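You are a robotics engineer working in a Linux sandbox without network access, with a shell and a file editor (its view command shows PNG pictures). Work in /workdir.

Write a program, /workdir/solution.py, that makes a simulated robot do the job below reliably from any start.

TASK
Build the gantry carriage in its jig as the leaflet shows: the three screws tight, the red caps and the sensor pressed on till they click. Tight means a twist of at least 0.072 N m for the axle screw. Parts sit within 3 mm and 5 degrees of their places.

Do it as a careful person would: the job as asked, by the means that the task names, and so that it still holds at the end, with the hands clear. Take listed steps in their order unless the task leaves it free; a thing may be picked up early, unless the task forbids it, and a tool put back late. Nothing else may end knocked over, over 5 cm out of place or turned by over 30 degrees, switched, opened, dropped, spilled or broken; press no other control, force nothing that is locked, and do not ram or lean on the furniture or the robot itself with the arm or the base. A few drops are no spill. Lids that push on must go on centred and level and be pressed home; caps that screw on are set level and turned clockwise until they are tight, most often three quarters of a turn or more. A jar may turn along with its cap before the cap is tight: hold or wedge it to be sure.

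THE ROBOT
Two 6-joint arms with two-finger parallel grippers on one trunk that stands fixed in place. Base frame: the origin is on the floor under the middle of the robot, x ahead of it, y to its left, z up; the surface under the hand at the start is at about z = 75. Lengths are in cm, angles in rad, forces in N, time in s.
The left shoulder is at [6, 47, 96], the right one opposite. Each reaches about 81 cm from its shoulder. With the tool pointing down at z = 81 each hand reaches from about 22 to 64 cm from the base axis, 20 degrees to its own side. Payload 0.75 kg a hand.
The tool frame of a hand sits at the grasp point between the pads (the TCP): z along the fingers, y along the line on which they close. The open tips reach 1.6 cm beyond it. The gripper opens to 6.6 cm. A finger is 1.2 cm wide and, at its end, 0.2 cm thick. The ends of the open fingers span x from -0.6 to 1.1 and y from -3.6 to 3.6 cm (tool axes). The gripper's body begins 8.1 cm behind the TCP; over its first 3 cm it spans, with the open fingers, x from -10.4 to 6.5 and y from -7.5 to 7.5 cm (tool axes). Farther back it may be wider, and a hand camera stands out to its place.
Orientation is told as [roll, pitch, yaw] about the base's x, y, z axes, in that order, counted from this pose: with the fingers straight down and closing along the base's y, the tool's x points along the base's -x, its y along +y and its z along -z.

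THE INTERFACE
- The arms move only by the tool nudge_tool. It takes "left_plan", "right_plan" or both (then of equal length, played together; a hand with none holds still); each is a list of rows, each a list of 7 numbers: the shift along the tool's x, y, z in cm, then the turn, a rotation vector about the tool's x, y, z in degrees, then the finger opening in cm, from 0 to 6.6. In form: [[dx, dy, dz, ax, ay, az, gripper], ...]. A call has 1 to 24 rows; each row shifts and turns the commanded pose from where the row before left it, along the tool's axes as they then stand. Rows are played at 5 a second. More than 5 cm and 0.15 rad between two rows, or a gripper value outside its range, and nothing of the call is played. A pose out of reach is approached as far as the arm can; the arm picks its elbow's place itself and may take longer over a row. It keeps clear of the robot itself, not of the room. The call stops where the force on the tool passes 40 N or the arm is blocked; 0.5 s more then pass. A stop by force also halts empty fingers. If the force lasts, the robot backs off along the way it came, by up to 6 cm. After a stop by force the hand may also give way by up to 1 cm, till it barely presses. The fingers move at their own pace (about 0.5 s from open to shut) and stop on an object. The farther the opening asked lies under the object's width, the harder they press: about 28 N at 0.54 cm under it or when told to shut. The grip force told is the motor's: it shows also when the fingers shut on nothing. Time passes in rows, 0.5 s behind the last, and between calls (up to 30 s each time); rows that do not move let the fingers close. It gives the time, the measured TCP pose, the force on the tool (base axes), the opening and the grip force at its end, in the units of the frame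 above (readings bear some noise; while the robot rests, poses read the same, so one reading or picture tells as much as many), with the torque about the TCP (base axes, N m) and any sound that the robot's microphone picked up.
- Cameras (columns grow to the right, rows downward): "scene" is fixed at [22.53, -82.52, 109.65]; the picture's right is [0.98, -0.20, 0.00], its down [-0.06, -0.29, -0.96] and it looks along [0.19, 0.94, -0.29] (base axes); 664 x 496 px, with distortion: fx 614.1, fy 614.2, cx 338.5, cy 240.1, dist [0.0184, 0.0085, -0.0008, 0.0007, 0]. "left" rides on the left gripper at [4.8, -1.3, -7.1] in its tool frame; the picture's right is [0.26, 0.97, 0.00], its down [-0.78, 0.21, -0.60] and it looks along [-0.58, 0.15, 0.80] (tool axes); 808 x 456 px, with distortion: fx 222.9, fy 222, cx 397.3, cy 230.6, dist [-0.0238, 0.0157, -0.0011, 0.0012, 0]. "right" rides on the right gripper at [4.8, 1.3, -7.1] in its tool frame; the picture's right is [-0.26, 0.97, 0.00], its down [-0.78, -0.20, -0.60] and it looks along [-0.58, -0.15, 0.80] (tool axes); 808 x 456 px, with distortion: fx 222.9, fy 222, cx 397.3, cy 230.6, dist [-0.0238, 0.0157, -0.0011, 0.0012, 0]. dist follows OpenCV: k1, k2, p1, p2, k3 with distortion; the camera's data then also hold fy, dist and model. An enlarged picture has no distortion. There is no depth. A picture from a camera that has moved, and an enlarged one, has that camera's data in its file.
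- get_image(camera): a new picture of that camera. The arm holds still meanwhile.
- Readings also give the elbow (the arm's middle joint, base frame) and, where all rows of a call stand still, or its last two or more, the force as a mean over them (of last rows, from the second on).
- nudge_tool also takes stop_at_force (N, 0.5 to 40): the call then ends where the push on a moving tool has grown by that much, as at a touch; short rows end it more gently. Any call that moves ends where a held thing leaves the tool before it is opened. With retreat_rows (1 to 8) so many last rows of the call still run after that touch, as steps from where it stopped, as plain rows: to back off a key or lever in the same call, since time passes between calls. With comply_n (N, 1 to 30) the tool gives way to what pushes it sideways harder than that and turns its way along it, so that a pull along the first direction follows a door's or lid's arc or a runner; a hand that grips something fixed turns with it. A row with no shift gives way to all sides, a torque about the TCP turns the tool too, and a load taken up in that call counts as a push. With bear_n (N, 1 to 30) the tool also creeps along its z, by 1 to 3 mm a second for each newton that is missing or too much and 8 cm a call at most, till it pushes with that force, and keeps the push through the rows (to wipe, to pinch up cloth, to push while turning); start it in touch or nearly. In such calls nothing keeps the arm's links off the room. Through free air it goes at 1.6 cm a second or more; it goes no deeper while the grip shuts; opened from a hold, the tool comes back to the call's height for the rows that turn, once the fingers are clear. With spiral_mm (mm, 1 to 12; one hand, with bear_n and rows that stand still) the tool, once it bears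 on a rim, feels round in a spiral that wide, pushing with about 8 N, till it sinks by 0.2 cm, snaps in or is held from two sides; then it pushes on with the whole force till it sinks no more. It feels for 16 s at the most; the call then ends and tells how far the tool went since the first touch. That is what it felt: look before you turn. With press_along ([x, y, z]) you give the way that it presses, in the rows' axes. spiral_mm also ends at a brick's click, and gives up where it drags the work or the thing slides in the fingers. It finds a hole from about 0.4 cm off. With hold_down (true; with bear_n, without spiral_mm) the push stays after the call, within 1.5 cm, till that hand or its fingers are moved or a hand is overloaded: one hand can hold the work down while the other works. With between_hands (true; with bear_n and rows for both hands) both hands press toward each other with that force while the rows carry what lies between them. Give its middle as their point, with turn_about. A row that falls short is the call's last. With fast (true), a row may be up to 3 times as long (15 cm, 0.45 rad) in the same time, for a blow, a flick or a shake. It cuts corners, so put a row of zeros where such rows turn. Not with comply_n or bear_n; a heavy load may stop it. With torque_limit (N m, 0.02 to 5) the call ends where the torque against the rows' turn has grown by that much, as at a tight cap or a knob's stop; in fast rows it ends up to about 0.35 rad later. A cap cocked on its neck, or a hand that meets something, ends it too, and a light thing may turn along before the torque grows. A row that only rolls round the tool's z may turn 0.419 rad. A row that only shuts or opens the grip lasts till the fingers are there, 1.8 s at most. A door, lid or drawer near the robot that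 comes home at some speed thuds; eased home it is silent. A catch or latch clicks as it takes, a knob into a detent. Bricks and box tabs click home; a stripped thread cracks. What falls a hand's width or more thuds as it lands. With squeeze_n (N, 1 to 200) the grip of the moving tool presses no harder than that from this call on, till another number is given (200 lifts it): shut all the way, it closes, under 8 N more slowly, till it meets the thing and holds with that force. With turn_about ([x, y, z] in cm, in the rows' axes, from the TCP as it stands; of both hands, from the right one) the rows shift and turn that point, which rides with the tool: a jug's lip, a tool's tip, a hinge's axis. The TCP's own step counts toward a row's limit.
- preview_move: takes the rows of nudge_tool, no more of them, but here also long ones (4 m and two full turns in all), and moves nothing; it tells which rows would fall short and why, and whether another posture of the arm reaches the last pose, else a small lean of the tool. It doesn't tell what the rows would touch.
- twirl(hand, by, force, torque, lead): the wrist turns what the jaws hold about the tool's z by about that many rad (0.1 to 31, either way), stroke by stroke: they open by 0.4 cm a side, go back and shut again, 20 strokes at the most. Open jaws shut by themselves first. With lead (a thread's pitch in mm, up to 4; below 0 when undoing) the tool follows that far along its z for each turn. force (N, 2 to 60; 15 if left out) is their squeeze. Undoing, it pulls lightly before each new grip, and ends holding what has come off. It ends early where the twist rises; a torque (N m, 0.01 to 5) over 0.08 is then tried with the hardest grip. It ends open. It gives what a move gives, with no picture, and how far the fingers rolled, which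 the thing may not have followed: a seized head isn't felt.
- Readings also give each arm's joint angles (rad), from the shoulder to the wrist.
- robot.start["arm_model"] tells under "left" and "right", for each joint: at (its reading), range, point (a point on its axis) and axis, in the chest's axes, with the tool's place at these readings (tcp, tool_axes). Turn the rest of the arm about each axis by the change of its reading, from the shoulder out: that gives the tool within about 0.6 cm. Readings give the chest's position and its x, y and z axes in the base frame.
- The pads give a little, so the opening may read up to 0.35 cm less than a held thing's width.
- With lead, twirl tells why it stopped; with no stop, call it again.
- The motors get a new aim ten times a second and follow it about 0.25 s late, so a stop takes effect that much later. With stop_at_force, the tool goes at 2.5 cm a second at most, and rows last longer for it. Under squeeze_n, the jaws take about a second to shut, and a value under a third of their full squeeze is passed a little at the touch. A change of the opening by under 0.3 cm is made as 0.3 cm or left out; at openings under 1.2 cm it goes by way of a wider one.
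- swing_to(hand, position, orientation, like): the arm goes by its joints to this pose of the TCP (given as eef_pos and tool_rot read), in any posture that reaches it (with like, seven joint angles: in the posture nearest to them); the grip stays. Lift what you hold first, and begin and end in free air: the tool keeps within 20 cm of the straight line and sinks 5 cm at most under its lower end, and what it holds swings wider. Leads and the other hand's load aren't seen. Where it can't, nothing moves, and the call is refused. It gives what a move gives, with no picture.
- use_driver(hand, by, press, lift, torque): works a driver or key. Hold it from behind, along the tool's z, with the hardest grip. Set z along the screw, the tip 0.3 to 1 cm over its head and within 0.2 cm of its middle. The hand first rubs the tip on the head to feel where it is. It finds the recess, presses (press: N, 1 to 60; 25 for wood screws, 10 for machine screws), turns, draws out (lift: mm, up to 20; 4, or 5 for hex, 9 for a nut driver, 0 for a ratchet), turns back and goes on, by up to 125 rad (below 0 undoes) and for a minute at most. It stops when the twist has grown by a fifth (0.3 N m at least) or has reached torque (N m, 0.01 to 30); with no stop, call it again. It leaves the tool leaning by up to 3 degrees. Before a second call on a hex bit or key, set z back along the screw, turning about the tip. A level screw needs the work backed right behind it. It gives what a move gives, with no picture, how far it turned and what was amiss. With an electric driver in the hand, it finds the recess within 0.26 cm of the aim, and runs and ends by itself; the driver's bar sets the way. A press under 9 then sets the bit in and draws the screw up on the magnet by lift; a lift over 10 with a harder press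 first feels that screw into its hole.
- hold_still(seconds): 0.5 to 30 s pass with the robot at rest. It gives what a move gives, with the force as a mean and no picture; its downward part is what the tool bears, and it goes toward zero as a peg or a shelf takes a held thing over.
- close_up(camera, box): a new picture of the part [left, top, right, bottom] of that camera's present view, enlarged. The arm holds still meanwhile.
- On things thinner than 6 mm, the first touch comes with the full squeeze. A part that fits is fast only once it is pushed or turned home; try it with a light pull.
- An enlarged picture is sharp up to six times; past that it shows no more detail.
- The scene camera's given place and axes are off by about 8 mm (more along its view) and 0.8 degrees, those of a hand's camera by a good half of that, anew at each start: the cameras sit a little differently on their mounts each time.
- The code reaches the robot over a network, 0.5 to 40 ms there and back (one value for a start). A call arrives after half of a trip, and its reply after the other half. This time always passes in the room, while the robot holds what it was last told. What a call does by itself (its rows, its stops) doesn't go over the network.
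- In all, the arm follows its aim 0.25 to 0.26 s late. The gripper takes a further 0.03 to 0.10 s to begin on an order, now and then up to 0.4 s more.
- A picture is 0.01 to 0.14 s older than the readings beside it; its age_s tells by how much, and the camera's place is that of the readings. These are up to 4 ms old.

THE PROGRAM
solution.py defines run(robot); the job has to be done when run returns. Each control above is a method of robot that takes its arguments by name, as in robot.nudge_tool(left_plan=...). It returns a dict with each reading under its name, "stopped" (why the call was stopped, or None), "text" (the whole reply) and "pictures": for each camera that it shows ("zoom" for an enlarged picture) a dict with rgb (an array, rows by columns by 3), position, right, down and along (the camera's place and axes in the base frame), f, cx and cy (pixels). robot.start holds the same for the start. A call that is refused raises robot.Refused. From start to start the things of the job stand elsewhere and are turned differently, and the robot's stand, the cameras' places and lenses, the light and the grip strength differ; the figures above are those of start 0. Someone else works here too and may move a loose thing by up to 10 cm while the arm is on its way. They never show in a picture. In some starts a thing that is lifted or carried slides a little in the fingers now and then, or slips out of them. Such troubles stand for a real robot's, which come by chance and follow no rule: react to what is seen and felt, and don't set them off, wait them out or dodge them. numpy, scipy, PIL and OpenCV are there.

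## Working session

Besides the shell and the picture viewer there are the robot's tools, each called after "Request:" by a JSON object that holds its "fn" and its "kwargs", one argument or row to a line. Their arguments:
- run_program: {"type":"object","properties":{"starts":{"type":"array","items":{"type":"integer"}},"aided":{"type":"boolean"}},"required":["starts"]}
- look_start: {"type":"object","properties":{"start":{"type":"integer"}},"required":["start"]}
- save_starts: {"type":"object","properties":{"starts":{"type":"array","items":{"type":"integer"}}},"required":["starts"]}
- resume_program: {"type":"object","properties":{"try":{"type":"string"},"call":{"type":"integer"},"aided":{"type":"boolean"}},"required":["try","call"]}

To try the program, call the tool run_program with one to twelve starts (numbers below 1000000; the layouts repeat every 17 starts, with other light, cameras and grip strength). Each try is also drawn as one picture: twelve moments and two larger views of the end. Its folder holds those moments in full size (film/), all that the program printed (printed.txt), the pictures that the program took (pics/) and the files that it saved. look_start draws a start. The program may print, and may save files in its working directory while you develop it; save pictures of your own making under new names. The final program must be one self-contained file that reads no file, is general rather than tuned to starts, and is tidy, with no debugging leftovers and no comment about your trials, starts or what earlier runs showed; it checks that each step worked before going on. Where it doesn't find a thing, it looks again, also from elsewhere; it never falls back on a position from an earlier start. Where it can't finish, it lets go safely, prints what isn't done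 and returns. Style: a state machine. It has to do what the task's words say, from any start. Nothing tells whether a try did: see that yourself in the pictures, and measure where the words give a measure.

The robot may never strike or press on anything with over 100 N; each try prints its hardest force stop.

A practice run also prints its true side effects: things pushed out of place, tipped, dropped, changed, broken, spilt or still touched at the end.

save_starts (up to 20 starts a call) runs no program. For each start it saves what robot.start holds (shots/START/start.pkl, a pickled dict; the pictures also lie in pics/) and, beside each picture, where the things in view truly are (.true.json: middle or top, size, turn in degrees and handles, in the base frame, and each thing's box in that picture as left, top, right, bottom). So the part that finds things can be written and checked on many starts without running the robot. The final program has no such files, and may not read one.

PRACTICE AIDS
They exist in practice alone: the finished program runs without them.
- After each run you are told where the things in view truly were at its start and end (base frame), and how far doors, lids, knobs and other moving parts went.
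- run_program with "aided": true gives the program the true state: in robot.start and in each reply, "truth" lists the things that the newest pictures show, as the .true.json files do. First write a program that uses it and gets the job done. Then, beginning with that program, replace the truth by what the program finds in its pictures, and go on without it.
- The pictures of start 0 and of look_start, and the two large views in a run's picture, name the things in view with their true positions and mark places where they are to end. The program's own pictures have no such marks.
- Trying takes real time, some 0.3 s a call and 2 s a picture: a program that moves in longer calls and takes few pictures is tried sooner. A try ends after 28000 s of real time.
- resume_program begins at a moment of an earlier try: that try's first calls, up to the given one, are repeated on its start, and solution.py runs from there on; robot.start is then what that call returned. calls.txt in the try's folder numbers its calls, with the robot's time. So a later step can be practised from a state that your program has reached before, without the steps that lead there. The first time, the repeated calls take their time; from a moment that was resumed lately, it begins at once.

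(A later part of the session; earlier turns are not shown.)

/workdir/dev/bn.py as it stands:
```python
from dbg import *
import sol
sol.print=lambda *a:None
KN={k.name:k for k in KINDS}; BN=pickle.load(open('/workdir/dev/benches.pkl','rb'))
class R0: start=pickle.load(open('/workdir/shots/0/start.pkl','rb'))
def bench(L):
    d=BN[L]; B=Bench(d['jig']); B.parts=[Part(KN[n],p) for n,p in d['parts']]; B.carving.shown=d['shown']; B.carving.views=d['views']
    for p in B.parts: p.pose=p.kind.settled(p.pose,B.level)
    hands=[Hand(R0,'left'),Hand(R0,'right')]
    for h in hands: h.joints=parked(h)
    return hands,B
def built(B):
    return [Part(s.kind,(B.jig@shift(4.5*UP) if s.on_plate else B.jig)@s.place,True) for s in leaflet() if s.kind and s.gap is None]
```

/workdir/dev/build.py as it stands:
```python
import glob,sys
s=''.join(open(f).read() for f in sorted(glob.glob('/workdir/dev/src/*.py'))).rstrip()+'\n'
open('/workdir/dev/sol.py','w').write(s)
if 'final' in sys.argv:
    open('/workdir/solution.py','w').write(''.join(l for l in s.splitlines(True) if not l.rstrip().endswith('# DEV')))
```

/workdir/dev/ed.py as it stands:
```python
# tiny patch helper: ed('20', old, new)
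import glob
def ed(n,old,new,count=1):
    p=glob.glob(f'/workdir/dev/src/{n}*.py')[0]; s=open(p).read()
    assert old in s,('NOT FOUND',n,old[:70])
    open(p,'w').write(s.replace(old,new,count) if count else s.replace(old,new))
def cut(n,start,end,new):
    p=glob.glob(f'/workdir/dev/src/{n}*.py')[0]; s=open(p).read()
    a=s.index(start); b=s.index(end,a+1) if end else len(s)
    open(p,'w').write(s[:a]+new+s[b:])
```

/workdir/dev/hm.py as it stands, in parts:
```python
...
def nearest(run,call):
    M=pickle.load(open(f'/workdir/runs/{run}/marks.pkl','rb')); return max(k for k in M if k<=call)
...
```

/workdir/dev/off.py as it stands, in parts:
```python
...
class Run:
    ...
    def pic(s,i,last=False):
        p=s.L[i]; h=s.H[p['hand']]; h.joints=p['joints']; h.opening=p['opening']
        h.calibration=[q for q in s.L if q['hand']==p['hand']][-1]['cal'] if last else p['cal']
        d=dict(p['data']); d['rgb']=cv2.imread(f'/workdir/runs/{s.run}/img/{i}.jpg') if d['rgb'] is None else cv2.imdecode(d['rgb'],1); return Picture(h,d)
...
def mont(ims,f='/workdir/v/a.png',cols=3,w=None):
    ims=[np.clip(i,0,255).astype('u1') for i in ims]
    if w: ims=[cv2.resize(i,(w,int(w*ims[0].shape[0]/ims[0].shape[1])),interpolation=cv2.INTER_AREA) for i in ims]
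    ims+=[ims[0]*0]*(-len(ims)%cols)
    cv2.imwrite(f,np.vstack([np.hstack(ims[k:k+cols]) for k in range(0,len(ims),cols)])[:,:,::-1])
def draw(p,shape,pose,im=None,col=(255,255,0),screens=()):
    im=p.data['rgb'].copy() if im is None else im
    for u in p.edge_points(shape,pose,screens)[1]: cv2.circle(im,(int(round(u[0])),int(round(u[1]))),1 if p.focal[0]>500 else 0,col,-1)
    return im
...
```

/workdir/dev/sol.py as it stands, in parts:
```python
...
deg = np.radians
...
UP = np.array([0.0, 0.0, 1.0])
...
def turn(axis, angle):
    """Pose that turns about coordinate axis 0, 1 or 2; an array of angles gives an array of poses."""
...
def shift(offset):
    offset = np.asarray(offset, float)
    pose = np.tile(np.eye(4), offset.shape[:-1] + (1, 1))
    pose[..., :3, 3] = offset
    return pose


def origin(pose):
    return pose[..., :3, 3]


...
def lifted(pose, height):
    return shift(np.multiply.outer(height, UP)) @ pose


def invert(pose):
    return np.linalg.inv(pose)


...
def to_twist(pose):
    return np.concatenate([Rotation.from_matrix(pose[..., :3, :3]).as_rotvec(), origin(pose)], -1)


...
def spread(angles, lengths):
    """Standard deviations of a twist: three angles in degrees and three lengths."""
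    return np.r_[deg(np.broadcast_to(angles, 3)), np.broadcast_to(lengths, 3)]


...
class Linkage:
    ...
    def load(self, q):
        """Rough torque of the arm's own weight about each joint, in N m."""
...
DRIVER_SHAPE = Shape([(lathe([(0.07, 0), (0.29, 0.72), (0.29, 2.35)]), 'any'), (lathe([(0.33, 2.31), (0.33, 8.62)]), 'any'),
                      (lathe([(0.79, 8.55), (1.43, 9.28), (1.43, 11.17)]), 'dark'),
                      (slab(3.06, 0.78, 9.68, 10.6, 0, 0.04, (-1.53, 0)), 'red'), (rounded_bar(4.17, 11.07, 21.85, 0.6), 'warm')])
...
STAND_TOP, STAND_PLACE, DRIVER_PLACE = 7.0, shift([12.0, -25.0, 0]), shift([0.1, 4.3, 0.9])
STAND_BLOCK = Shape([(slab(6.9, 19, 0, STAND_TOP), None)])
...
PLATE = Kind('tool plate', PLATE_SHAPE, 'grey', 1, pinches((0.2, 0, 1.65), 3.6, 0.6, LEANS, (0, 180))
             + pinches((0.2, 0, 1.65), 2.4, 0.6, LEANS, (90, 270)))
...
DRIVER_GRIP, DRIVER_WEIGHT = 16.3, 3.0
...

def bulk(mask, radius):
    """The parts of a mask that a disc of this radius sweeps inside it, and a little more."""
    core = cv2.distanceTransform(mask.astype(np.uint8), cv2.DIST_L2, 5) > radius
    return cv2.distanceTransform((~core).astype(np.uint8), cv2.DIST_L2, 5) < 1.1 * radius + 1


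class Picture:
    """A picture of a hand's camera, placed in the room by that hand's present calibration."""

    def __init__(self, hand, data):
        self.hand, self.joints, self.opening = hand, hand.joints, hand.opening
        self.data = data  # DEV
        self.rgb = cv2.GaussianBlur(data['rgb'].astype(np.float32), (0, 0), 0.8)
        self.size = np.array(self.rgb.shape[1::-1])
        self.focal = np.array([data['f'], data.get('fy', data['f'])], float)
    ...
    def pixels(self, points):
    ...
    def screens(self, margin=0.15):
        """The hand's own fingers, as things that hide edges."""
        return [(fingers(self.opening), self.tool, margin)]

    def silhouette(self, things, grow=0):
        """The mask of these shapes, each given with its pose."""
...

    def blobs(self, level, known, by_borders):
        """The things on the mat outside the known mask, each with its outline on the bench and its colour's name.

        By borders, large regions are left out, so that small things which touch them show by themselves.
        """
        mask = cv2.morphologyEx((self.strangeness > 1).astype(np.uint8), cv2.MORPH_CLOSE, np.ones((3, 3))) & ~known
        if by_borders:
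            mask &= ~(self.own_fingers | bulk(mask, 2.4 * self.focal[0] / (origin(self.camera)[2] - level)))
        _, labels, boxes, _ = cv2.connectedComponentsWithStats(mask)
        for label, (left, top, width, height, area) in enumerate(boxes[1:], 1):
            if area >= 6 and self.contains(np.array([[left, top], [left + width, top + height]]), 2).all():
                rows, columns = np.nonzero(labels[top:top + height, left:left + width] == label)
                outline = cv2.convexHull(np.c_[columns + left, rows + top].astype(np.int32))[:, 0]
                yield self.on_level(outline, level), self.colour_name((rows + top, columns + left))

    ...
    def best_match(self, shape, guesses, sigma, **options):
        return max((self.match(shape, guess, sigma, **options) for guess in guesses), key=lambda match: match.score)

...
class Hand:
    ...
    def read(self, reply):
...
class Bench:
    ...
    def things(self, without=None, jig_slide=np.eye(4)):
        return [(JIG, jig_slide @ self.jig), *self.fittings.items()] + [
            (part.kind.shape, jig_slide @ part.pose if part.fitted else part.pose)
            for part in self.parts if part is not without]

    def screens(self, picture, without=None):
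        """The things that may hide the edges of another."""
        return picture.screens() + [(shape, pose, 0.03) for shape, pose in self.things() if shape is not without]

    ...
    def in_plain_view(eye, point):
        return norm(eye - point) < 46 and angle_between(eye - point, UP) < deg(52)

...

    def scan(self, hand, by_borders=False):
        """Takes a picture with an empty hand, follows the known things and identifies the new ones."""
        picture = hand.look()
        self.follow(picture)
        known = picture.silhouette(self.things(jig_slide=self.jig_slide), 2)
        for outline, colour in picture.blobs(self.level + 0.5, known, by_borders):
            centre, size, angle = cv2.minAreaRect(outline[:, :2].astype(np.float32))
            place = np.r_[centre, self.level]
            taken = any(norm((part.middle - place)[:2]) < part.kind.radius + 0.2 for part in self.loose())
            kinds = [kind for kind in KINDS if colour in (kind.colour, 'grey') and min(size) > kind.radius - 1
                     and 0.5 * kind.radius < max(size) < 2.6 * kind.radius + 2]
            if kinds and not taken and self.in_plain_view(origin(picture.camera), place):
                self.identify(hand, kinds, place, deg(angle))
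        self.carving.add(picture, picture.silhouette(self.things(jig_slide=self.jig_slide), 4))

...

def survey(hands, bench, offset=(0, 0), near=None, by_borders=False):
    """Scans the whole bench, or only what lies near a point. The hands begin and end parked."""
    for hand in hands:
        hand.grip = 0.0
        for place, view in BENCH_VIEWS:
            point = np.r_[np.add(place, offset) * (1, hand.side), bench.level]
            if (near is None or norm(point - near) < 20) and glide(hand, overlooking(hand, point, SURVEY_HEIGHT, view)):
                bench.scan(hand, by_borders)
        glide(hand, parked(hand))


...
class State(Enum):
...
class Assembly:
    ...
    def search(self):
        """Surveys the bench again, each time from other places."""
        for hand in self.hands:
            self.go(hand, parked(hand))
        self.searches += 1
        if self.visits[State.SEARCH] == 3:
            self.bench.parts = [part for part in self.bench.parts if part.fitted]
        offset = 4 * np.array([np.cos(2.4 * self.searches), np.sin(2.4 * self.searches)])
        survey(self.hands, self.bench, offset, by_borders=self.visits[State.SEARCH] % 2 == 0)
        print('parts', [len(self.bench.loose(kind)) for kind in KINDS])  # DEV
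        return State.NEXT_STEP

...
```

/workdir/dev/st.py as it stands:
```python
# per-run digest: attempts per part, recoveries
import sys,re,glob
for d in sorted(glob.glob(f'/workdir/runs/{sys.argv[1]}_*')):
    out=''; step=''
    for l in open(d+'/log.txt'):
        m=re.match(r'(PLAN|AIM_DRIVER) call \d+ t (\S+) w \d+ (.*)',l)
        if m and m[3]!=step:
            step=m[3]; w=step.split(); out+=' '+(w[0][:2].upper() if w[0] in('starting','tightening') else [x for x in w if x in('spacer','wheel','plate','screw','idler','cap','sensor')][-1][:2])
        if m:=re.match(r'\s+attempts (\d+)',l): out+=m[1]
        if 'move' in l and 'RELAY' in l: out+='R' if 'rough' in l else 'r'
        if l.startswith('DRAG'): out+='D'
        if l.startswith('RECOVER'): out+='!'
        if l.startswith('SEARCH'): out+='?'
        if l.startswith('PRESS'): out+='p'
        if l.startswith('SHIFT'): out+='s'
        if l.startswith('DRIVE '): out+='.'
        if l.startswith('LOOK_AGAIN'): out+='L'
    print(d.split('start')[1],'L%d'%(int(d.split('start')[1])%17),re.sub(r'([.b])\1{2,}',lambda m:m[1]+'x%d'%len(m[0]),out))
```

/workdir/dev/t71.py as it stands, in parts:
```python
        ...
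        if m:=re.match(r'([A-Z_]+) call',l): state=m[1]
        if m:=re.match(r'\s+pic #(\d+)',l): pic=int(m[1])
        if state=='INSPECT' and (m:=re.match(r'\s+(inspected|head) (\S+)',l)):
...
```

```bash
cd /workdir/dev; cat off.py; echo -----; cat hm.py; echo ----; cat mock.py | head -60; grep -n "SEARCH\|^PLAN\|identify tool\|parts \[" ../runs/063_start184/log.txt | tail -22
```

```text
# offline helpers: replay saved pictures
import sys,pickle,json,glob,time; sys.path.insert(0,'/workdir/dev')
from sol import *
np.set_printoptions(precision=2,suppress=True,linewidth=220)
KN={k.name:k for k in (*KINDS,DRIVER)}
class Run:
    def __init__(s,run):
        s.run=run; s.D=pickle.load(open(f'/workdir/runs/{run}/data.pkl','rb')); s.start=s.D['start']; s.no=int(run.split('start')[1])
        s.H={n:Hand(s,n) for n in('left','right')}; s.L=s.D['pics']
    def pic(s,i,last=False):
        p=s.L[i]; h=s.H[p['hand']]; h.joints=p['joints']; h.opening=p['opening']
        h.calibration=[q for q in s.L if q['hand']==p['hand']][-1]['cal'] if last else p['cal']
        d=dict(p['data']); d['rgb']=cv2.imread(f'/workdir/runs/{s.run}/img/{i}.jpg') if d['rgb'] is None else cv2.imdecode(d['rgb'],1); return Picture(h,d)
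    def show(s,i,gamma=1,best=True):
        p=s.pic(i); im=(255*(p.data['rgb']/255.)**gamma).astype('u1'); F={}
        for n,pose,sc in s.L[i]['fits']:
            if n not in F or sc>F[n][1] or not best: F[n]=(pose,sc)
        for k,(n,(pose,sc)) in enumerate(F.items()):
            draw(p,JIG if n=='jig' else fingers(p.opening) if n=='fingers' else KN[n].close_shape,pose,im)
            cv2.putText(im,f'{n} {sc:.2f}',(5,50+25*k),0,.8,(255,255,0),2)
        cv2.putText(im,f'#{i} {p.hand.name} t={s.L[i]["time"]}',(5,22),0,.8,(255,255,0),2)
        return im
def truth(start):
    T={}
    for f in glob.glob(f'/workdir/shots/{start%17}/pics/*.true.json'):
        for t in json.load(open(f))['things']: T[tuple(t['centre'])]=t
    return list(T.values())
def mont(ims,f='/workdir/v/a.png',cols=3,w=None):
    ims=[np.clip(i,0,255).astype('u1') for i in ims]
    if w: ims=[cv2.resize(i,(w,int(w*ims[0].shape[0]/ims[0].shape[1])),interpolation=cv2.INTER_AREA) for i in ims]
    ims+=[ims[0]*0]*(-len(ims)%cols)
    cv2.imwrite(f,np.vstack([np.hstack(ims[k:k+cols]) for k in range(0,len(ims),cols)])[:,:,::-1])
def draw(p,shape,pose,im=None,col=(255,255,0),screens=()):
    im=p.data['rgb'].copy() if im is None else im
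    for u in p.edge_points(shape,pose,screens)[1]: cv2.circle(im,(int(round(u[0])),int(round(u[1]))),1 if p.focal[0]>500 else 0,col,-1)
    return im
if __name__=='__main__':
    # off.py RUN indices cols width gamma
    R=Run(sys.argv[1]); I=eval('np.r_[%s]'%sys.argv[2]); a=sys.argv[3:]+[3,600,1][len(sys.argv)-3:]
    mont([R.show(i%len(R.L),float(a[2])) for i in I],cols=int(a[0]),w=int(a[1]))
-----
# hm.py RUN CALL : height map with parts
from bn import *
from builtins import print
def hmap(B,marks=()):
    rel=Relief(B); H=np.zeros(rel.distances.shape[1:])
    for k,h in enumerate(rel.heights): H[rel.distances[k]<=0]=h
    im=cv2.applyColorMap(np.clip(np.sqrt(H)*52,0,255).astype('u1'),cv2.COLORMAP_TURBO)[::-1,::-1]
    im=cv2.resize(np.ascontiguousarray(im[30:290]),None,fx=3,fy=3,interpolation=0)
    for p in marks:
        c=(p[:2]-rel.CORNER)/rel.CELL; cv2.circle(im,(int(3*(H.shape[1]-c[1])),int(3*(H.shape[0]-c[0]-30))),2,(255,255,255),-1)
    return im
def nearest(run,call):
    M=pickle.load(open(f'/workdir/runs/{run}/marks.pkl','rb')); return max(k for k in M if k<=call)
if __name__=='__main__':
    A=load(sys.argv[1],nearest(sys.argv[1],int(sys.argv[2]))); B=A.bench
    print([(p.kind.name,p.middle.round(1).tolist(),round(p.credit,2)) for p in B.loose()])
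    cv2.imwrite('/workdir/v/a.png',hmap(B))
----
# dry run of the state machine on a kinematic stand-in: catches plain programming errors
import sys,traceback
from bn import *
import builtins
class Mock:
    class Refused(Exception): pass
    def __init__(s,start):
        s.start=start; s.pose={}; s.w={}; s.calls=0
        for n,side in(('left',1),('right',-1)):
            s.pose[n]=shift([29,45*side,103])@pointing(0); s.w[n]=0.
    def reply(s,stopped=None,text=''):
        s.calls+=1; r=dict(text=text,stopped=stopped,time_s=0,pictures={k:s.start['pictures']['left'] for k in('left','right','zoom')})
        for n in s.pose:
            r[n+'_eef_pos']=origin(s.pose[n]); r[n+'_tool_rot']=Rotation.from_matrix((s.pose[n]@pointing(0))[:3,:3]).as_euler('xyz')
            r[n+'_width']=s.w[n]; r[n+'_contact_force']=np.zeros(3); r[n+'_ft_torque']=np.zeros(3)
        return r
    def swing_to(s,hand,position,orientation,like):
        assert np.isfinite(position).all()
        p=shift(position); p[:3,:3]=Rotation.from_euler('xyz',orientation).as_matrix(); s.pose[hand]=p@pointing(0); return s.reply()
    def nudge_tool(s,left_plan=None,right_plan=None,**k):
        n='left' if left_plan else 'right'; rows=left_plan or right_plan; assert len(rows)<=24 and np.isfinite(rows).all()
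        for r in rows: s.pose[n]=s.pose[n]@from_twist(np.r_[deg(r[3:6]),r[:3]]); assert 0<=r[6]<=6.6
        g=rows[-1][6]; st=A.state.name
        if g==0 and A.move and st not in('PRESS','INSPECT','DRAG'): g=A.move.grasp.width-0.12
        s.w[n]=g
        return s.reply('torque' if 'torque_limit' in k else None,'click' if st in('PRESS','DRIVE') else '')
    def get_image(s,**k): return s.reply()
    close_up=get_image
for run in sys.argv[1:]:
    hands,B=bench(int(run)); R=Mock(pickle.load(open(f'/workdir/shots/0/start.pkl','rb'))); A=Assembly(R); A.bench=B; A.state=State.NEXT_STEP
    Picture.__init__=dbg_init=__import__('dbg')._init
    Picture.match=lambda self,shape,guess,*a,**k: Match(guess,0.9)
    Picture.match_screw=lambda self,guesses,*a,**k: Match(guesses[0],0.9)
    Picture.slide_onto=lambda *a,**k:(np.zeros(3),0,1)
    Bench.scan=lambda *a,**k:None; Friction.offset=lambda *a:np.zeros(6); Hand.COMPLIANCE=Hand.COMPLIANCE*0.01
    GAPS={}
    sol.survey=lambda hands,bench,offset=0,near=None,**k: near is not None and bench.parts.append(Part(A.part.kind,A.part.pose))
    from off import truth
    T=np.array([t['centre'] for t in truth(int(run)) if 'screw' in t['name']]).reshape(-1,3)
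    for p in B.loose(SCREW): p.credit=0.9 if len(T) and norm(T-p.middle,axis=1).min()<1.2 else 0.5 if norm((p.middle-origin(B.fittings[BAR_SHAPE]))[:2])>9 else 0.3
    sol.print=lambda *a: builtins.print(*a) if a[0][0]!=' ' or a[0]=='    move' and (a[4] or float(a[5])>14) or 'no move' in a[0] else None
    for h in A.hands: h.read(R.reply()); h.anchor()
    t0=time.time(); seq=[]
    while A.state is not State.DONE: seq.append(A.state.name); A.advance()
    print(run,'left',len(A.steps),'calls',R.calls,'%.0fs'%(time.time()-t0),{k:v for k,v in Counter(seq).items() if k in('RECOVER','SEARCH','SET_DOWN','DRAG')},flush=True)
209:PLAN call 227 t 262.2 w 312 lower hexagon spacer on the front post
246:PLAN call 257 t 303.2 w 355 guide wheel on the rear left post
285:PLAN call 286 t 335.5 w 393 guide wheel on the rear right post
320:PLAN call 314 t 377.5 w 441 guide wheel on the front post
357:PLAN call 344 t 416.5 w 483 upper round spacer on the rear left post
390:PLAN call 368 t 441.2 w 518 upper round spacer on the rear right post
432:PLAN call 399 t 477.5 w 569 upper hexagon spacer on the front post
466:PLAN call 426 t 514.9 w 622 tool plate
479:PLAN call 435 t 527.8 w 634 tool plate
481:SEARCH call 435 t 527.8 w 634 
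514:parts [0, 0, 0, 0, 3, 2, 2, 1]
516:PLAN call 518 t 617.6 w 711 tool plate
518:SEARCH call 518 t 617.6 w 711 
636:parts [0, 0, 0, 0, 4, 2, 2, 1]
638:PLAN call 629 t 714.5 w 817 tool plate
640:SEARCH call 629 t 714.5 w 817 
698:parts [0, 0, 0, 0, 3, 2, 2, 1]
700:PLAN call 722 t 803.4 w 900 tool plate
702:SEARCH call 722 t 803.4 w 900 
797:parts [0, 0, 0, 0, 3, 2, 2, 1]
799:PLAN call 830 t 898.8 w 1003 tool plate
801:SEARCH call 830 t 898.8 w 1003 
```

```bash
cd /workdir/dev; cat > p24.py <<'EOF'
from ed import *
cut('30','def bulk(mask, radius):','class Picture:','''def bulk(mask, radius):
    """The parts of a mask that a disc of this radius sweeps inside it, and a little more. It may jut out of the picture."""
    rim = int(radius) + 1
    core = cv2.distanceTransform(np.pad(mask.astype(np.uint8), rim, 'edge'), cv2.DIST_L2, 5) > radius
    return cv2.distanceTransform((~core).astype(np.uint8), cv2.DIST_L2, 5)[rim:-rim, rim:-rim] < 1.05 * radius + 2


''')
ed('30','''    def blobs(self, level, known, by_borders):''','''    def blobs(self, level, known, sweep):''')
ed('30','''        By borders, large regions are left out, so that small things which touch them show by themselves.''','''        With a sweep, regions that hold a disc of so many cm are left out, so that things which touch them show by themselves.''')
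ed('30','''        if by_borders:
            mask &= ~(self.own_fingers | bulk(mask, 2.4 * self.focal[0] / (origin(self.camera)[2] - level)))''','''        if sweep:
            mask &= ~(self.own_fingers | bulk(mask, sweep * self.focal[0] / (origin(self.camera)[2] - level)))''')
ed('60','def scan(self, hand, by_borders=False):','def scan(self, hand, sweep=None):')
ed('60','known, by_borders):','known, sweep):')
ed('80','near=None, by_borders=False):','near=None, sweep=None):')
ed('80','bench.scan(hand, by_borders)','bench.scan(hand, sweep)')
ed('90','by_borders=self.visits[State.SEARCH] % 2 == 0)','sweep=(2.4, 7.5)[self.visits[State.SEARCH] % 2])')
EOF
python3 p24.py; python3 build.py
cat > t80.py <<'EOF'
from hm import *
from off import Run,mont
import sys
ims=[]
for run,call in (('063_start184',440),('063_start195',500)):
    R=Run(run); txt=open(f'/workdir/runs/{run}/log.txt').read(); s=txt[txt.index('SEARCH'):]
    import re
    call=int(re.search(r'call (\d+)',s)[1]); A=load(run,nearest(run,call)); B=A.bench
    idx=[int(x) for x in re.findall(r'pic #(\d+)',s[:s.index('parts [')])]
    for i in idx:
        p=R.pic(i)
        if p.focal[0]>300: continue
        known=p.silhouette(B.things(),2); im=p.data['rgb'].copy(); found=[]
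        for outline,colour in p.blobs(B.level+0.5,known,7.5):
            centre,size,angle=cv2.minAreaRect(outline[:,:2].astype(np.float32))
            if min(size)>PLATE.radius-1 and 0.5*PLATE.radius<max(size)<2.6*PLATE.radius+2 and B.in_plain_view(origin(p.camera),np.r_[centre,75]):
                found.append((np.round(centre,1),np.round(size,1),round(angle),colour)); cv2.polylines(im,[p.pixels(outline).astype(np.int32)],True,(255,0,0),2)
        if found: print(run,i,found); ims.append(im)
mont(ims[:12],cols=3,w=600)
EOF
python3 t80.py; grep -i "plate" ../runs/063_start184/printed.txt ../runs/063_start195/printed.txt | head
```

```text
063_start184 142 [(array([24.5, 15.8]), array([12.9, 10.7]), 79, 'grey')]
063_start184 147 [(array([27.7, 14.3]), array([14.7,  7.2]), 54, 'grey')]
063_start184 151 [(array([27.7, 18.3]), array([ 7.7, 15.1]), 34, 'grey')]
063_start195 133 [(array([31.2, 26.4]), array([10.7, 12.7]), 74, 'grey')]
063_start195 135 [(array([31.2, 26.4]), array([10.7, 12.7]), 74, 'grey')]
063_start195 141 [(array([32.8, 25.9]), array([10.8,  9.6]), 74, 'grey')]
063_start195 143 [(array([31.2, 26.4]), array([10.7, 12.7]), 74, 'grey')]
063_start195 144 [(array([31.2, 26.4]), array([10.7, 12.7]), 74, 'grey')]
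```

View /workdir/v/a.png

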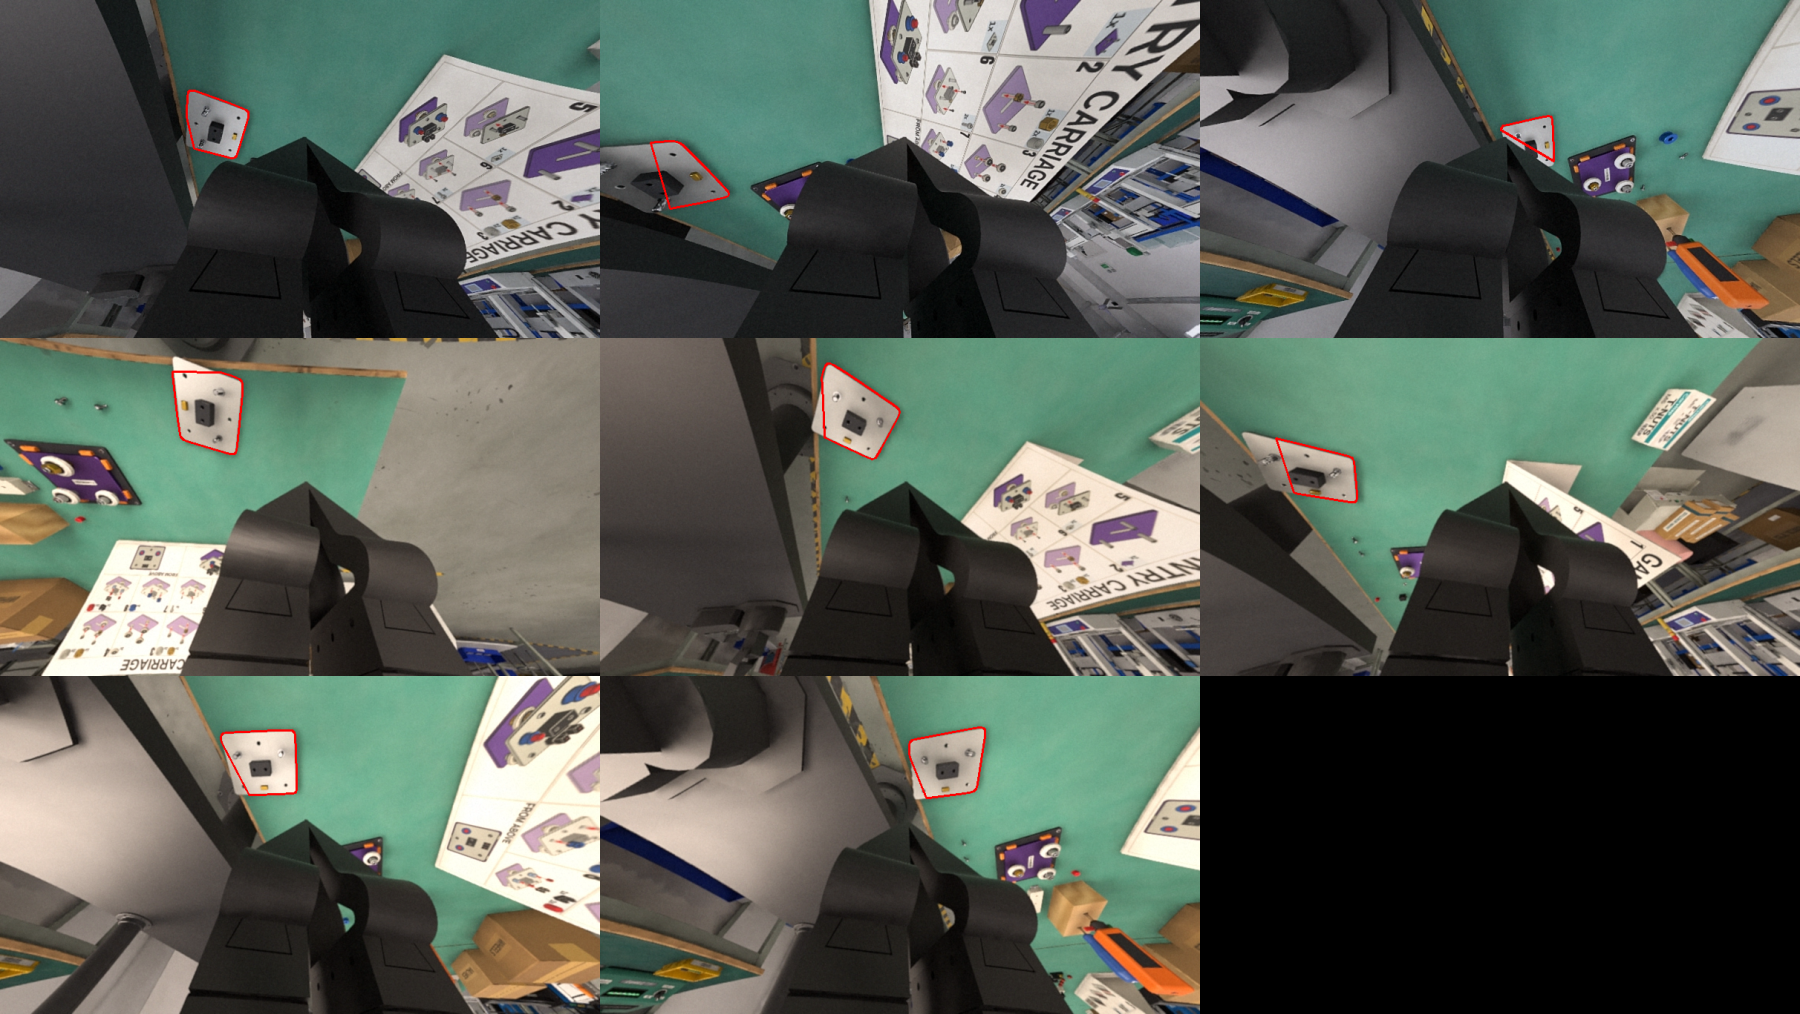

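```bash
cd /workdir/dev; python3 st.py 061; python3 st.py 060; grep -c "" /dev/null; grep -H "slipped\|does not sit" ../runs/05[5-9]*/log.txt ../runs/06*/log.txt | cut -c9-200; python3 t72.py 061 063 | tail -90
```

```text
163 L10 R sp1 sp1 sp1 wh2 wh1 wh1 sp1 sp?1 sp1 pl sc1 scr1 scr1 TI. TI. TI. id1 id1 ser1 ca1 ca1
169 L16 R?? sp1 sp1 sp1 wh1 wh1 wh1 sp1 sp1 sp1 pl scr2 sc5 sc??R???
170 L0  sp1 sp3 sp1 wh1 wh1 wh1 sp1 sp1 sp1 pl scr1 sc1 scr!r1 TI. TI. TI. id1 id1 serr2 ca1 ca1p
171 L1  sp1L sp1 sp1 wh1 wh4 wh1 sp1 sp1 sp1 pl sc1 scr1 scr2 TI. TI. TI. id1 id1 ser1 ca1 ca1
172 L2 R sp1 sp1 sp1 wh1 wh1 wh1 sp1 sp2 sp1 pl sc!r1 scr1 scr1 TI. TI. TI. id1 id1 serr2 ca1 ca1
173 L3 R?DDRR sp2 sp4 sp1 wh1 wh1 wh1 sp1 sp1 sp1 pl sc1 sc1 scr1 TI. TI. TI. id1 id1 serr1 ca1 ca1
174 L4 R!RR sp1 sp1 sp1 wh1 wh1 wh1 sp1 sp1 sp2 pl sc1 sc1 scr1!!!!!!!!!!!!
175 L5  sp1 sp1 sp1 wh!1 wh1 wh?1 sp1p sp1 sp1 pl sc1 sc1 sc1 TI. TI. TI. id1 id1 serr1 ca1p ca1
176 L6 R!? sp1 sp1 sp2 wh1 wh2 wh1 sp1 sp1 sp2 pl scr1 sc1 sc?????
177 L7  sp1 sp1 sp1 wh1 wh1 wh1 sp1 sp1 sp?1 pl sc1 sc1 scr!1 TI. TI. TI. id1 id1 ser2 ca1 ca1
178 L8  sp1 sp1 sp1 wh1 wh1 wh3 sp1 sp!1 sp1 pl sc!!!1 sc1 scr1 TI. TI. TI. id1 id1 ser3 ca1 ca1
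179 L9 RR! sp1 sp1p sp1 wh1 wh1 wh1 sp1 sp1 sp1 pl sc1 sc1 scr!!?????
154 L1  pls sc1 scrr1 scr1 TI. TI. TI.
156 L3  pl!? sc1 sc1 scr1 TI. TI. TI.
158 L5  pl sc1 sc1 scR?1 TI. TI. TI.
160 L7  pl!!?s sc1 sc!!r9 scr!1 TI. TI!.!!!!!
162 L9  pl scr!1 sc1 scR!1 TI. TI. TI.
167 L14  pls sc1 sc1 scr1 TI. TI. TI.
0
060_start160/log.txt:axle screw in the front post: the axle screw does not sit between the fingers
061_170   43 roll 0.00 felt 0.07 grip 0.0 ok last -0.47 | -1.77 2.04 0.1 | 
061_172   53 roll 0.00 felt 0.1 grip 0.0 ok last -0.44 | -0.84 -0.33 -0.05 | 
061_174 R 6 roll 0.00 felt 0.83 grip 0.0 ok last -4.39 | -2.23 -0.77 -1.35 | 
061_177   43 roll 0.00 felt 0.07 grip 0.0 ok last -1.37 | -1.4 0.77 -0.26 | 
061_178   28 roll 0.00 felt 0.01 grip 0.0 ok last -4.54 | -1.77 3.42 -4.66 | 
061_178   48 roll 0.00 felt 0.03 grip 0.0 ok last -0.76 | -1.76 1.66 -0.24 | 
061_179   23 roll 0.00 felt 0.48 grip 0.0 ok last 0.08 | -1.91 -0.25 -2.15 | 
063_191 R 15 roll 0.00 felt 0.65 grip 0.0 ok last -2.0 | 2.37 1.61 6.43 | 
063_196 R 22 roll 0.21 felt 0.24 grip 0.0 ok last -0.33 | -2.99 -0.54 -2.94 | 
063_220 R 49 roll 0.21 felt 0.64 grip 0.0 ok last -2.96 | -2.33 -4.57 -1.69 | 
063_220 R 45 roll 0.00 felt 1.13 grip 0.0 ok last -3.19 | -0.48 -6.24 -7.54 | 
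063_220 R 45 roll 0.00 felt 1.18 grip 0.0 ok last -1.92 | 0.49 -5.52 -6.45 | 
063_220 R 49 roll 0.21 felt 0.61 grip 0.0 ok last -2.93 | -2.15 -4.47 -1.43 | 
063_220 R 52 roll 0.41 felt 0.06 grip 0.22 ok last -0.87 | -2.1 -0.46 2.97 | 
063_203 R 52 roll 0.41 felt 0.1 grip 0.26 ok last -0.35 | -0.46 -0.69 2.93 | 
063_203 R 52 roll 0.41 felt 0.07 grip 0.26 ok last -0.24 | -2.91 -0.79 2.55 | 
063_220 R 43 roll 0.21 felt 0.14 grip 0.26 ok last -0.49 | -2.69 -1.16 2.7 | 
063_186 R 52 roll 0.41 felt 0.09 grip 0.27 ok last -0.86 | -3.38 -0.69 1.66 | 
061_176 R 41 roll 0.00 felt -0.14 grip 0.71 SLIP last -1.29 | 0.06 -1.08 0.46 | 
063_196 R 24 roll 0.21 felt 0.14 grip 0.72 SLIP last -1.66 | -1.64 -0.01 -0.03 | 
061_174   43 roll 0.00 felt 0.03 grip 0.73 ok last -0.69 | -1.71 0.24 -0.36 | 0.6 -0.16 0.66
061_172   48 roll 0.00 felt 0.05 grip 0.74 ok last -0.37 | 0.2 -0.93 0.03 | 0.25 -0.62 1.61
061_174   43 roll 0.00 felt 0.12 grip 0.75 ok last -0.58 | -0.85 0.95 0. | 0.75 0.45 0.67
061_163   38 roll 0.00 felt 0.03 grip 0.76 ok last -0.57 | -2.77 0.31 0.1 | -0.82 0.03 0.77
061_163   40 roll 0.00 felt -0.07 grip 0.76 ok last -0.59 | 2.75 -2.16 -0.36 | -0.01 -0.87 0.06
061_172   38 roll 0.00 felt 0.03 grip 0.76 ok last -1.04 | -0.15 0.26 0.16 | 0.06 0.09 0.17
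063_189   38 roll 0.00 felt -0.03 grip 0.76 ok last -0.56 | -0.84 -0.12 0.22 | -0.23 -0.15 -0.04
063_189   43 roll 0.00 felt 0.05 grip 0.76 ok last -1.35 | 1.18 0.55 -0.25 | -0.21 -0.14 1.01
063_196 R 24 roll 0.21 felt 0.01 grip 0.76 ok last -0.7 | -0.16 0.19 1.19 | 
061_179 R 19 roll 0.00 felt 0.26 grip 0.78 SLIP last -0.26 | 2.75 -1.31 1.92 | 
061_179   38 roll 0.00 felt 0.0 grip 0.78 SLIP last -0.85 | -1.88 -0.2 -0.05 | -0.04 -0.33 -0.87
115 [(0.0, 13), (0.22, 1), (0.26, 3), (0.27, 1), (0.71, 1), (0.72, 1), (0.73, 1), (0.74, 1), (0.75, 1), (0.76, 6), (0.77, 4), (0.78, 41), (0.79, 27), (0.8, 12), (0.81, 1), (0.82, 1)]
```

```bash
cd /workdir/dev; grep -n -A14 "^RETURN_DRIVER" ../runs/063_start180/log.txt | head -40; grep -n -B1 "    driver " ../runs/063_start180/log.txt | tail -40 | head -30
```

```text
799:RETURN_DRIVER call 689 t 785.7 w 1093 
800-      way [[35.0, -9.0, 99.0], [43.0, -30.0, 100.0], [43.0, -30.0, 100.0]] 3.5
801-      pic #187
802-    driver 0.83 [-0.48 -0.11  0.2 ] [-0.09  0.15  0.34]
803-      step [ 0.2  -2.55 -1.94] [-0.44  0.07 -0.93] None [0. 1. 0.]
804-      step [-0.39  1.06  0.13] [ 0.06  0.27 -0.34] None [-2.6 -1.5  0.4]
805-      step [0.04 0.96 0.43] [-0.18  0.26  0.05] None [ 0.9 -0.1 -4.6]
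806-      step [-0.42 -1.13 -0.62] [-0.3   0.39 -0.47] 0 [-0.3  0.6  1.2]
807-      step [-0.66 -0.82 -0.32] [-0.19  0.39 -0.31] 0 [-0.3 -0.5  0.4]
808-      step [-3.05 -0.26 -4.48] [-0.05  1.24 -0.4 ] 0 [-3.7 -1.6  6.2]
809-      step [-3.71 -0.44 -7.43] [-0.37  1.4  -0.35] 0 [-5.9 -2.4  8.2]
810-      step [-5.63  0.24 -7.51] [-0.07  0.98 -0.23] 0 [ 0.5 -1.6  0.1]
811-      pic #188
812-    driver 0.68 [-3.2  -3.38  0.06] [0.63 0.75 2.71]
813-putting the electric driver back: the electric driver cannot be made out
820:    driver 0.66 [-1.54 -3.21 -0.13] [0.63 0.25 1.79]
--
827-      pic #190
828:    driver 0.67 [-3.74 -2.85 -0.01] [0.92 1.23 1.8 ]
--
835-      pic #191
836:    driver 0.72 [-0.86 -3.99  0.28] [ 0.42 -0.2   2.37]
--
845-      pic #192
846:    driver 0.70 [-2.28 -1.99  0.13] [1.51 0.69 2.65]
--
854-      pic #193
855:    driver 0.72 [-0.3  -3.13 -0.35] [ 1.03 -0.76  2.52]
--
859-      pic #194
860:    driver 0.66 [ 4.66 -0.65  0.3 ] [ 0.46 -1.06  0.55]
--
866-      pic #195
867:    driver 0.66 [ 4.59 -0.42  0.3 ] [ 0.52 -1.03  0.61]
--
873-      pic #196
874:    driver 0.66 [ 4.47 -0.42  0.23] [ 0.52 -1.02  0.6 ]
--
880-      pic #197
881:    driver 0.65 [ 4.39 -0.52  0.31] [ 0.49 -0.99  0.6 ]
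--
887-      pic #198
888:    driver 0.66 [ 4.58 -0.48  0.27] [ 0.49 -1.02  0.6 ]
--
894-      pic #199
```

```bash
cd /workdir/dev; cat > t81.py <<'EOF'
from hm import *
from off import Run,mont,draw
import re,glob
from builtins import print
ims=[]
for d in sorted(glob.glob('/workdir/runs/06[123]_*')):
    run=d.split('/')[-1]; txt=open(d+'/log.txt').read()
    if 'RETURN_DRIVER' not in txt: continue
    R=Run(run); s=txt[txt.index('RETURN_DRIVER'):]; call=int(re.search(r'call (\d+)',s)[1]); A=load(run,nearest(run,call)); B=A.bench
    s=re.split(r'STEP_DONE|RECOVER',s)[0]; i=int(re.findall(r'pic #(\d+)',s)[-1]); p=R.pic(i)
    stand=B.jig@STAND_PLACE; guess=stand@DRIVER_PLACE; opt=dict(slide=20,reach=8,screens=[*p.screens(),(STAND_BLOCK,stand,0.1)],pivot=guess@shift(DRIVER_GRIP*UP))
    out=[]
    for sig,yaws in ((spread(1.5,1.0),[0]),(spread((1.5,1.5,8),1.0),[0]),(spread((2,2,8),1.0),[0,-10,10])):
        G=[lifted(guess@turn(2,deg(y)),h) for y in yaws for h in (0,-.7,.7)]
        m=p.best_match(DRIVER_SHAPE,G,sig,**opt); out.append('%.2f %s'%(m.score,np.r_[np.degrees(to_twist(invert(guess)@m.pose)[:3]),10*origin(invert(guess)@m.pose)].round(0)))
    print(run,*out)
    if '180' in run: ims.append(draw(p,DRIVER_SHAPE,m.pose))
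mont(ims,cols=1,w=1400)
EOF
python3 t81.py
```

```text
061_start163 0.99 [ 1. -1.  0.  0. -1. -0.] 0.99 [ 1. -1.  0.  0. -1. -0.] 0.99 [ 1. -1.  0.  0. -1. -0.]
061_start170 0.98 [ 0. -1.  0.  0. -1.  1.] 0.98 [ 0. -1.  0.  0. -1.  1.] 0.98 [ 0. -1.  0.  0. -1.  1.]
061_start171 0.99 [ 0. -1.  0. -1. -2. -2.] 0.99 [ 0. -1.  0. -1. -2. -2.] 0.99 [ 0. -1.  0. -1. -2. -2.]
061_start172 0.99 [ 0. -0.  0.  2.  3.  0.] 0.99 [ 0. -0.  0.  2.  3.  0.] 0.99 [ 0. -0.  0.  2.  3.  0.]
061_start173 0.99 [ 0.  2. -0. -3. -2. -2.] 0.99 [-0.  2. -0. -3. -2. -2.] 0.99 [-0.  2. -0. -3. -2. -2.]
061_start175 0.99 [ 0. -1.  0. -1.  0. -3.] 0.99 [ 0. -1.  1. -1.  0. -3.] 0.99 [ 0. -1.  0. -1.  0. -3.]
061_start177 0.99 [ 1. -1.  0.  1.  1. -1.] 0.99 [ 1. -1.  0.  1.  1. -1.] 0.99 [ 1. -1.  0.  1.  1. -1.]
061_start178 0.96 [ 1.  0.  1.  1.  1. -2.] 0.96 [ 1.  0.  1.  1.  1. -2.] 0.96 [ 1.  0.  1.  1.  1. -2.]Traceback (most recent call last):
  File "/workdir/dev/t81.py", line 7, in <module>
    run=d.split('/')[-1]; txt=open(d+'/log.txt').read()
                              ~~~~^^^^^^^^^^^^^^
FileNotFoundError: [Errno 2] No such file or directory: '/workdir/runs/062_start181/log.txt'
```

View /workdir/v/a.png

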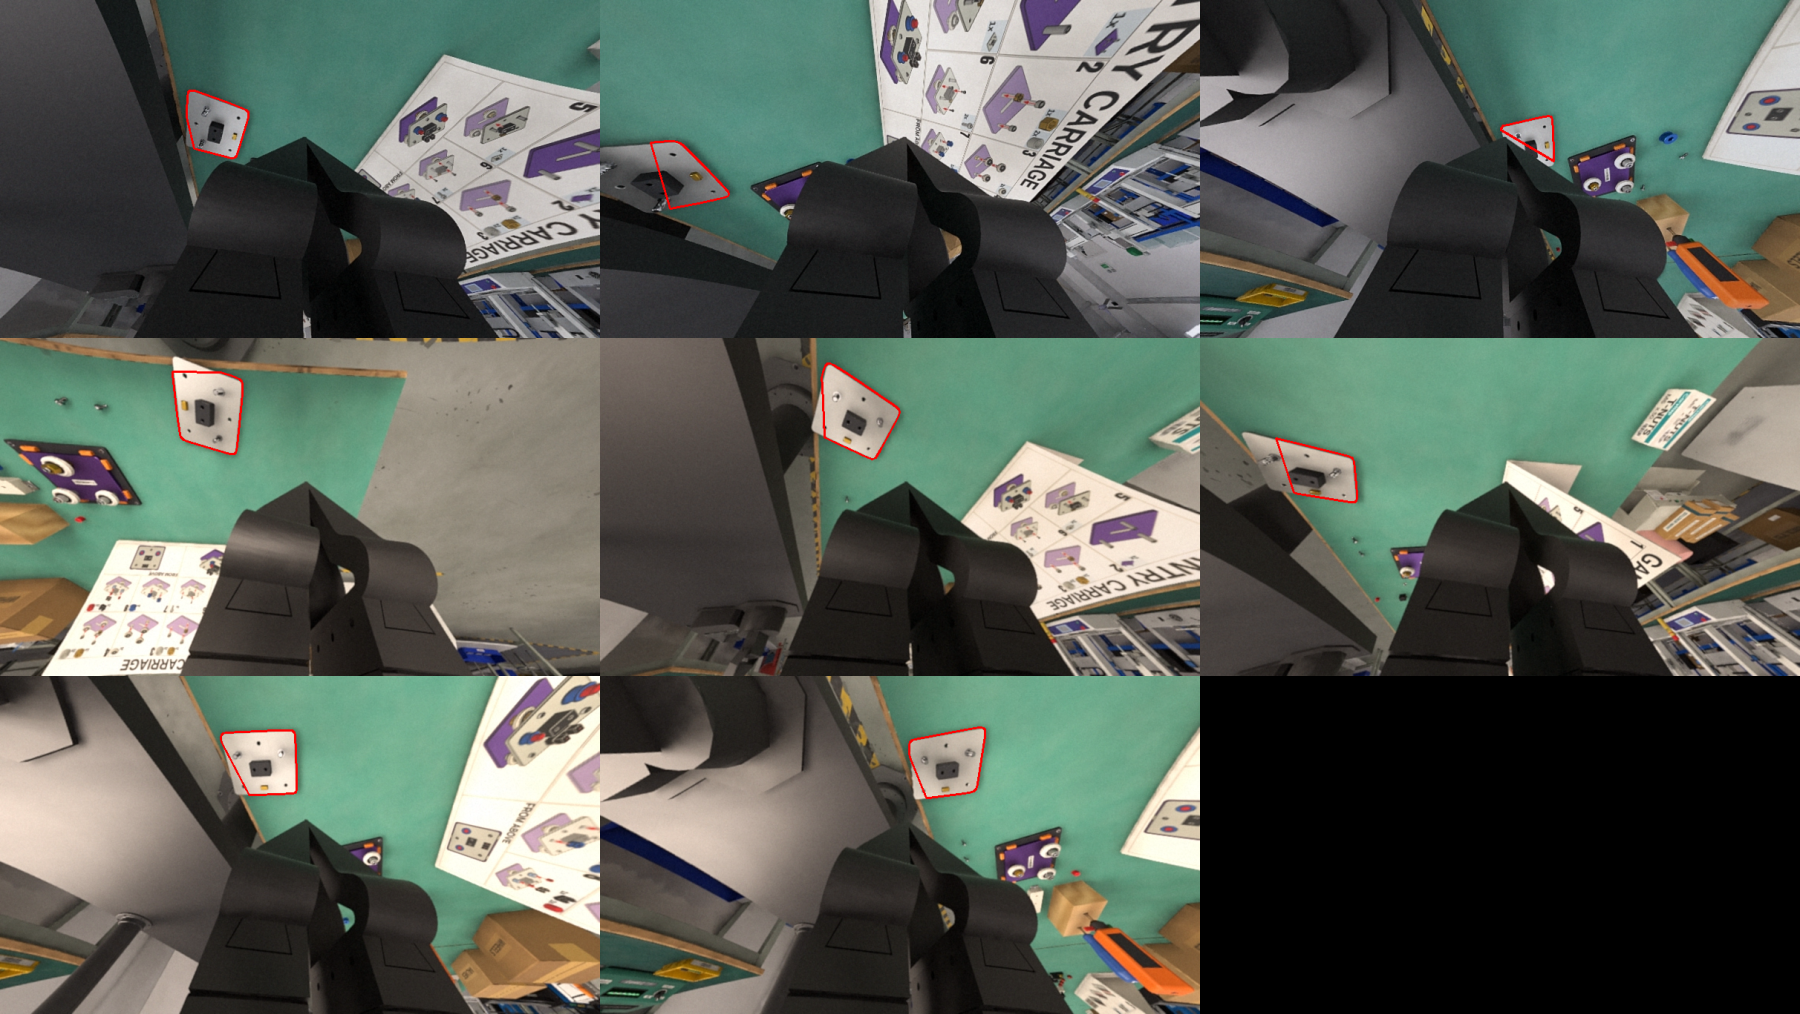

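```bash
cd /workdir/dev; sed -i 's/06\[123\]_/063_/' t81.py; python3 t81.py; cat ../runs/063_start180/printed.txt | tail -5; grep -n -A12 "^LIFT_DRIVER" ../runs/063_start180/log.txt | head -20;  grep -n -B12 "^LIFT_DRIVER" ../runs/063_start180/log.txt | head -14
```

```text
063_start180 0.67 [ 1.  1.  3. -3. -3.  0.] 0.83 [ 1.  0. 11. -2. -2.  0.] 0.83 [ 0.  0. 11. -2. -2.  0.]
063_start183 0.98 [-1.  0. -0. -3. -1. -3.] 0.98 [-1.  0. -0. -3. -1. -3.] 0.98 [-1.  0. -0. -3. -1. -3.]
063_start185 0.99 [-1. -1. -0. -1. -0. -0.] 0.99 [-1. -1. -0. -1. -0. -0.] 0.99 [-1. -1. -0. -1. -0. -0.]
063_start186 0.99 [ 2. -0. -0. -1.  1. -2.] 0.99 [ 2. -0. -0. -1.  1. -2.] 0.99 [ 2. -0. -0. -1.  1. -2.]
063_start189 0.98 [ 1.  1.  0.  0.  3. -1.] 0.99 [ 1.  1.  1.  0.  3. -1.] 0.99 [ 1.  1.  1. -0.  3. -1.]
063_start193 0.99 [ 0. -1.  1.  3.  1. -1.] 0.99 [ 0. -1.  1.  4.  1. -1.] 0.99 [ 0. -1.  1.  4.  1. -1.]
063_start203 0.97 [ 1.  2. -0. -3. -1. -3.] 0.97 [ 1.  2. -0. -3. -1. -3.] 0.98 [ 1.  2. -0. -3. -1. -3.]
left 7 DONE calls 806 cpu 68 wall 1203 recov 26 | way [[51.0, -30.0, 99.0], [29.0, -45.0, 103.0], [29.0, -45.0, 103.0]] 3.5
709:LIFT_DRIVER call 621 t 727.8 w 923 
710-      pic #180
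711-    driver 0.82 [-1.71  0.67 -0.47] [ 0.21  0.8  -0.12]
712-STEP_DONE call 625 t 732.4 w 929 
713-NEXT_STEP call 625 t 732.4 w 929 
714-AIM_DRIVER call 625 t 732.4 w 929 tightening the rear left screw
715-    attitude -60 1.067382354803415 [ 70.63  42.59  84.17 -94.85  83.54 -52.97]
716-      way [[43.0, -23.0, 100.0], [42.0, -5.0, 99.0], [42.0, -5.0, 99.0]] 3.5
717-      pic #181
718-    driver 0.94 [ 0.26 -0.21 -0.02] [-0.07 -0.07 -0.1 ]
719-    support 0.82 [ 0.52 -0.21  3.49] [-0.01  0.15  0.3 ]
720-      step [-0.44  0.71 -0.34] [-0.49 -0.    0.11] None [ 1.5  6.9 -4.1]
721-      pic #182
--
858:LIFT_DRIVER call 736 t 832.3 w 1133 
859-      pic #194
860-    driver 0.66 [ 4.66 -0.65  0.3 ] [ 0.46 -1.06  0.55]
861-taking the electric driver: the electric driver cannot be made out
862-RECOVER call 739 t 835.4 w 1137 
863-RECOVER_DRIVER call 739 t 835.4 w 1137 
697-      pic #177
698-    support 0.91 [ 1.05 -0.26  2.11] [-0.08 -0.11  0.64]
699-      pic #178
700-    head 0.96 [-0.02  0.04 -0.06]
701-STEP_DONE call 615 t 719.0 w 916 
702-NEXT_STEP call 615 t 719.0 w 916 
703-TAKE_DRIVER call 615 t 719.0 w 916 
704-      way [[35.0, -16.0, 89.0], [43.0, -30.0, 92.0], [43.0, -30.0, 92.0]] 3.5
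705-      pic #179
706-    driver 0.98 [ 1.14 -0.64  0.51] [ 0.19 -1.3   0.24]
707-      step [-0.13  0.14  0.39] [ 0.21  0.16 -0.17] None [-2.  -1.1 -0.9]
708-    gripped 4.16 [-0.09  0.35 -0.9 ]
709:LIFT_DRIVER call 621 t 727.8 w 923 
--
```

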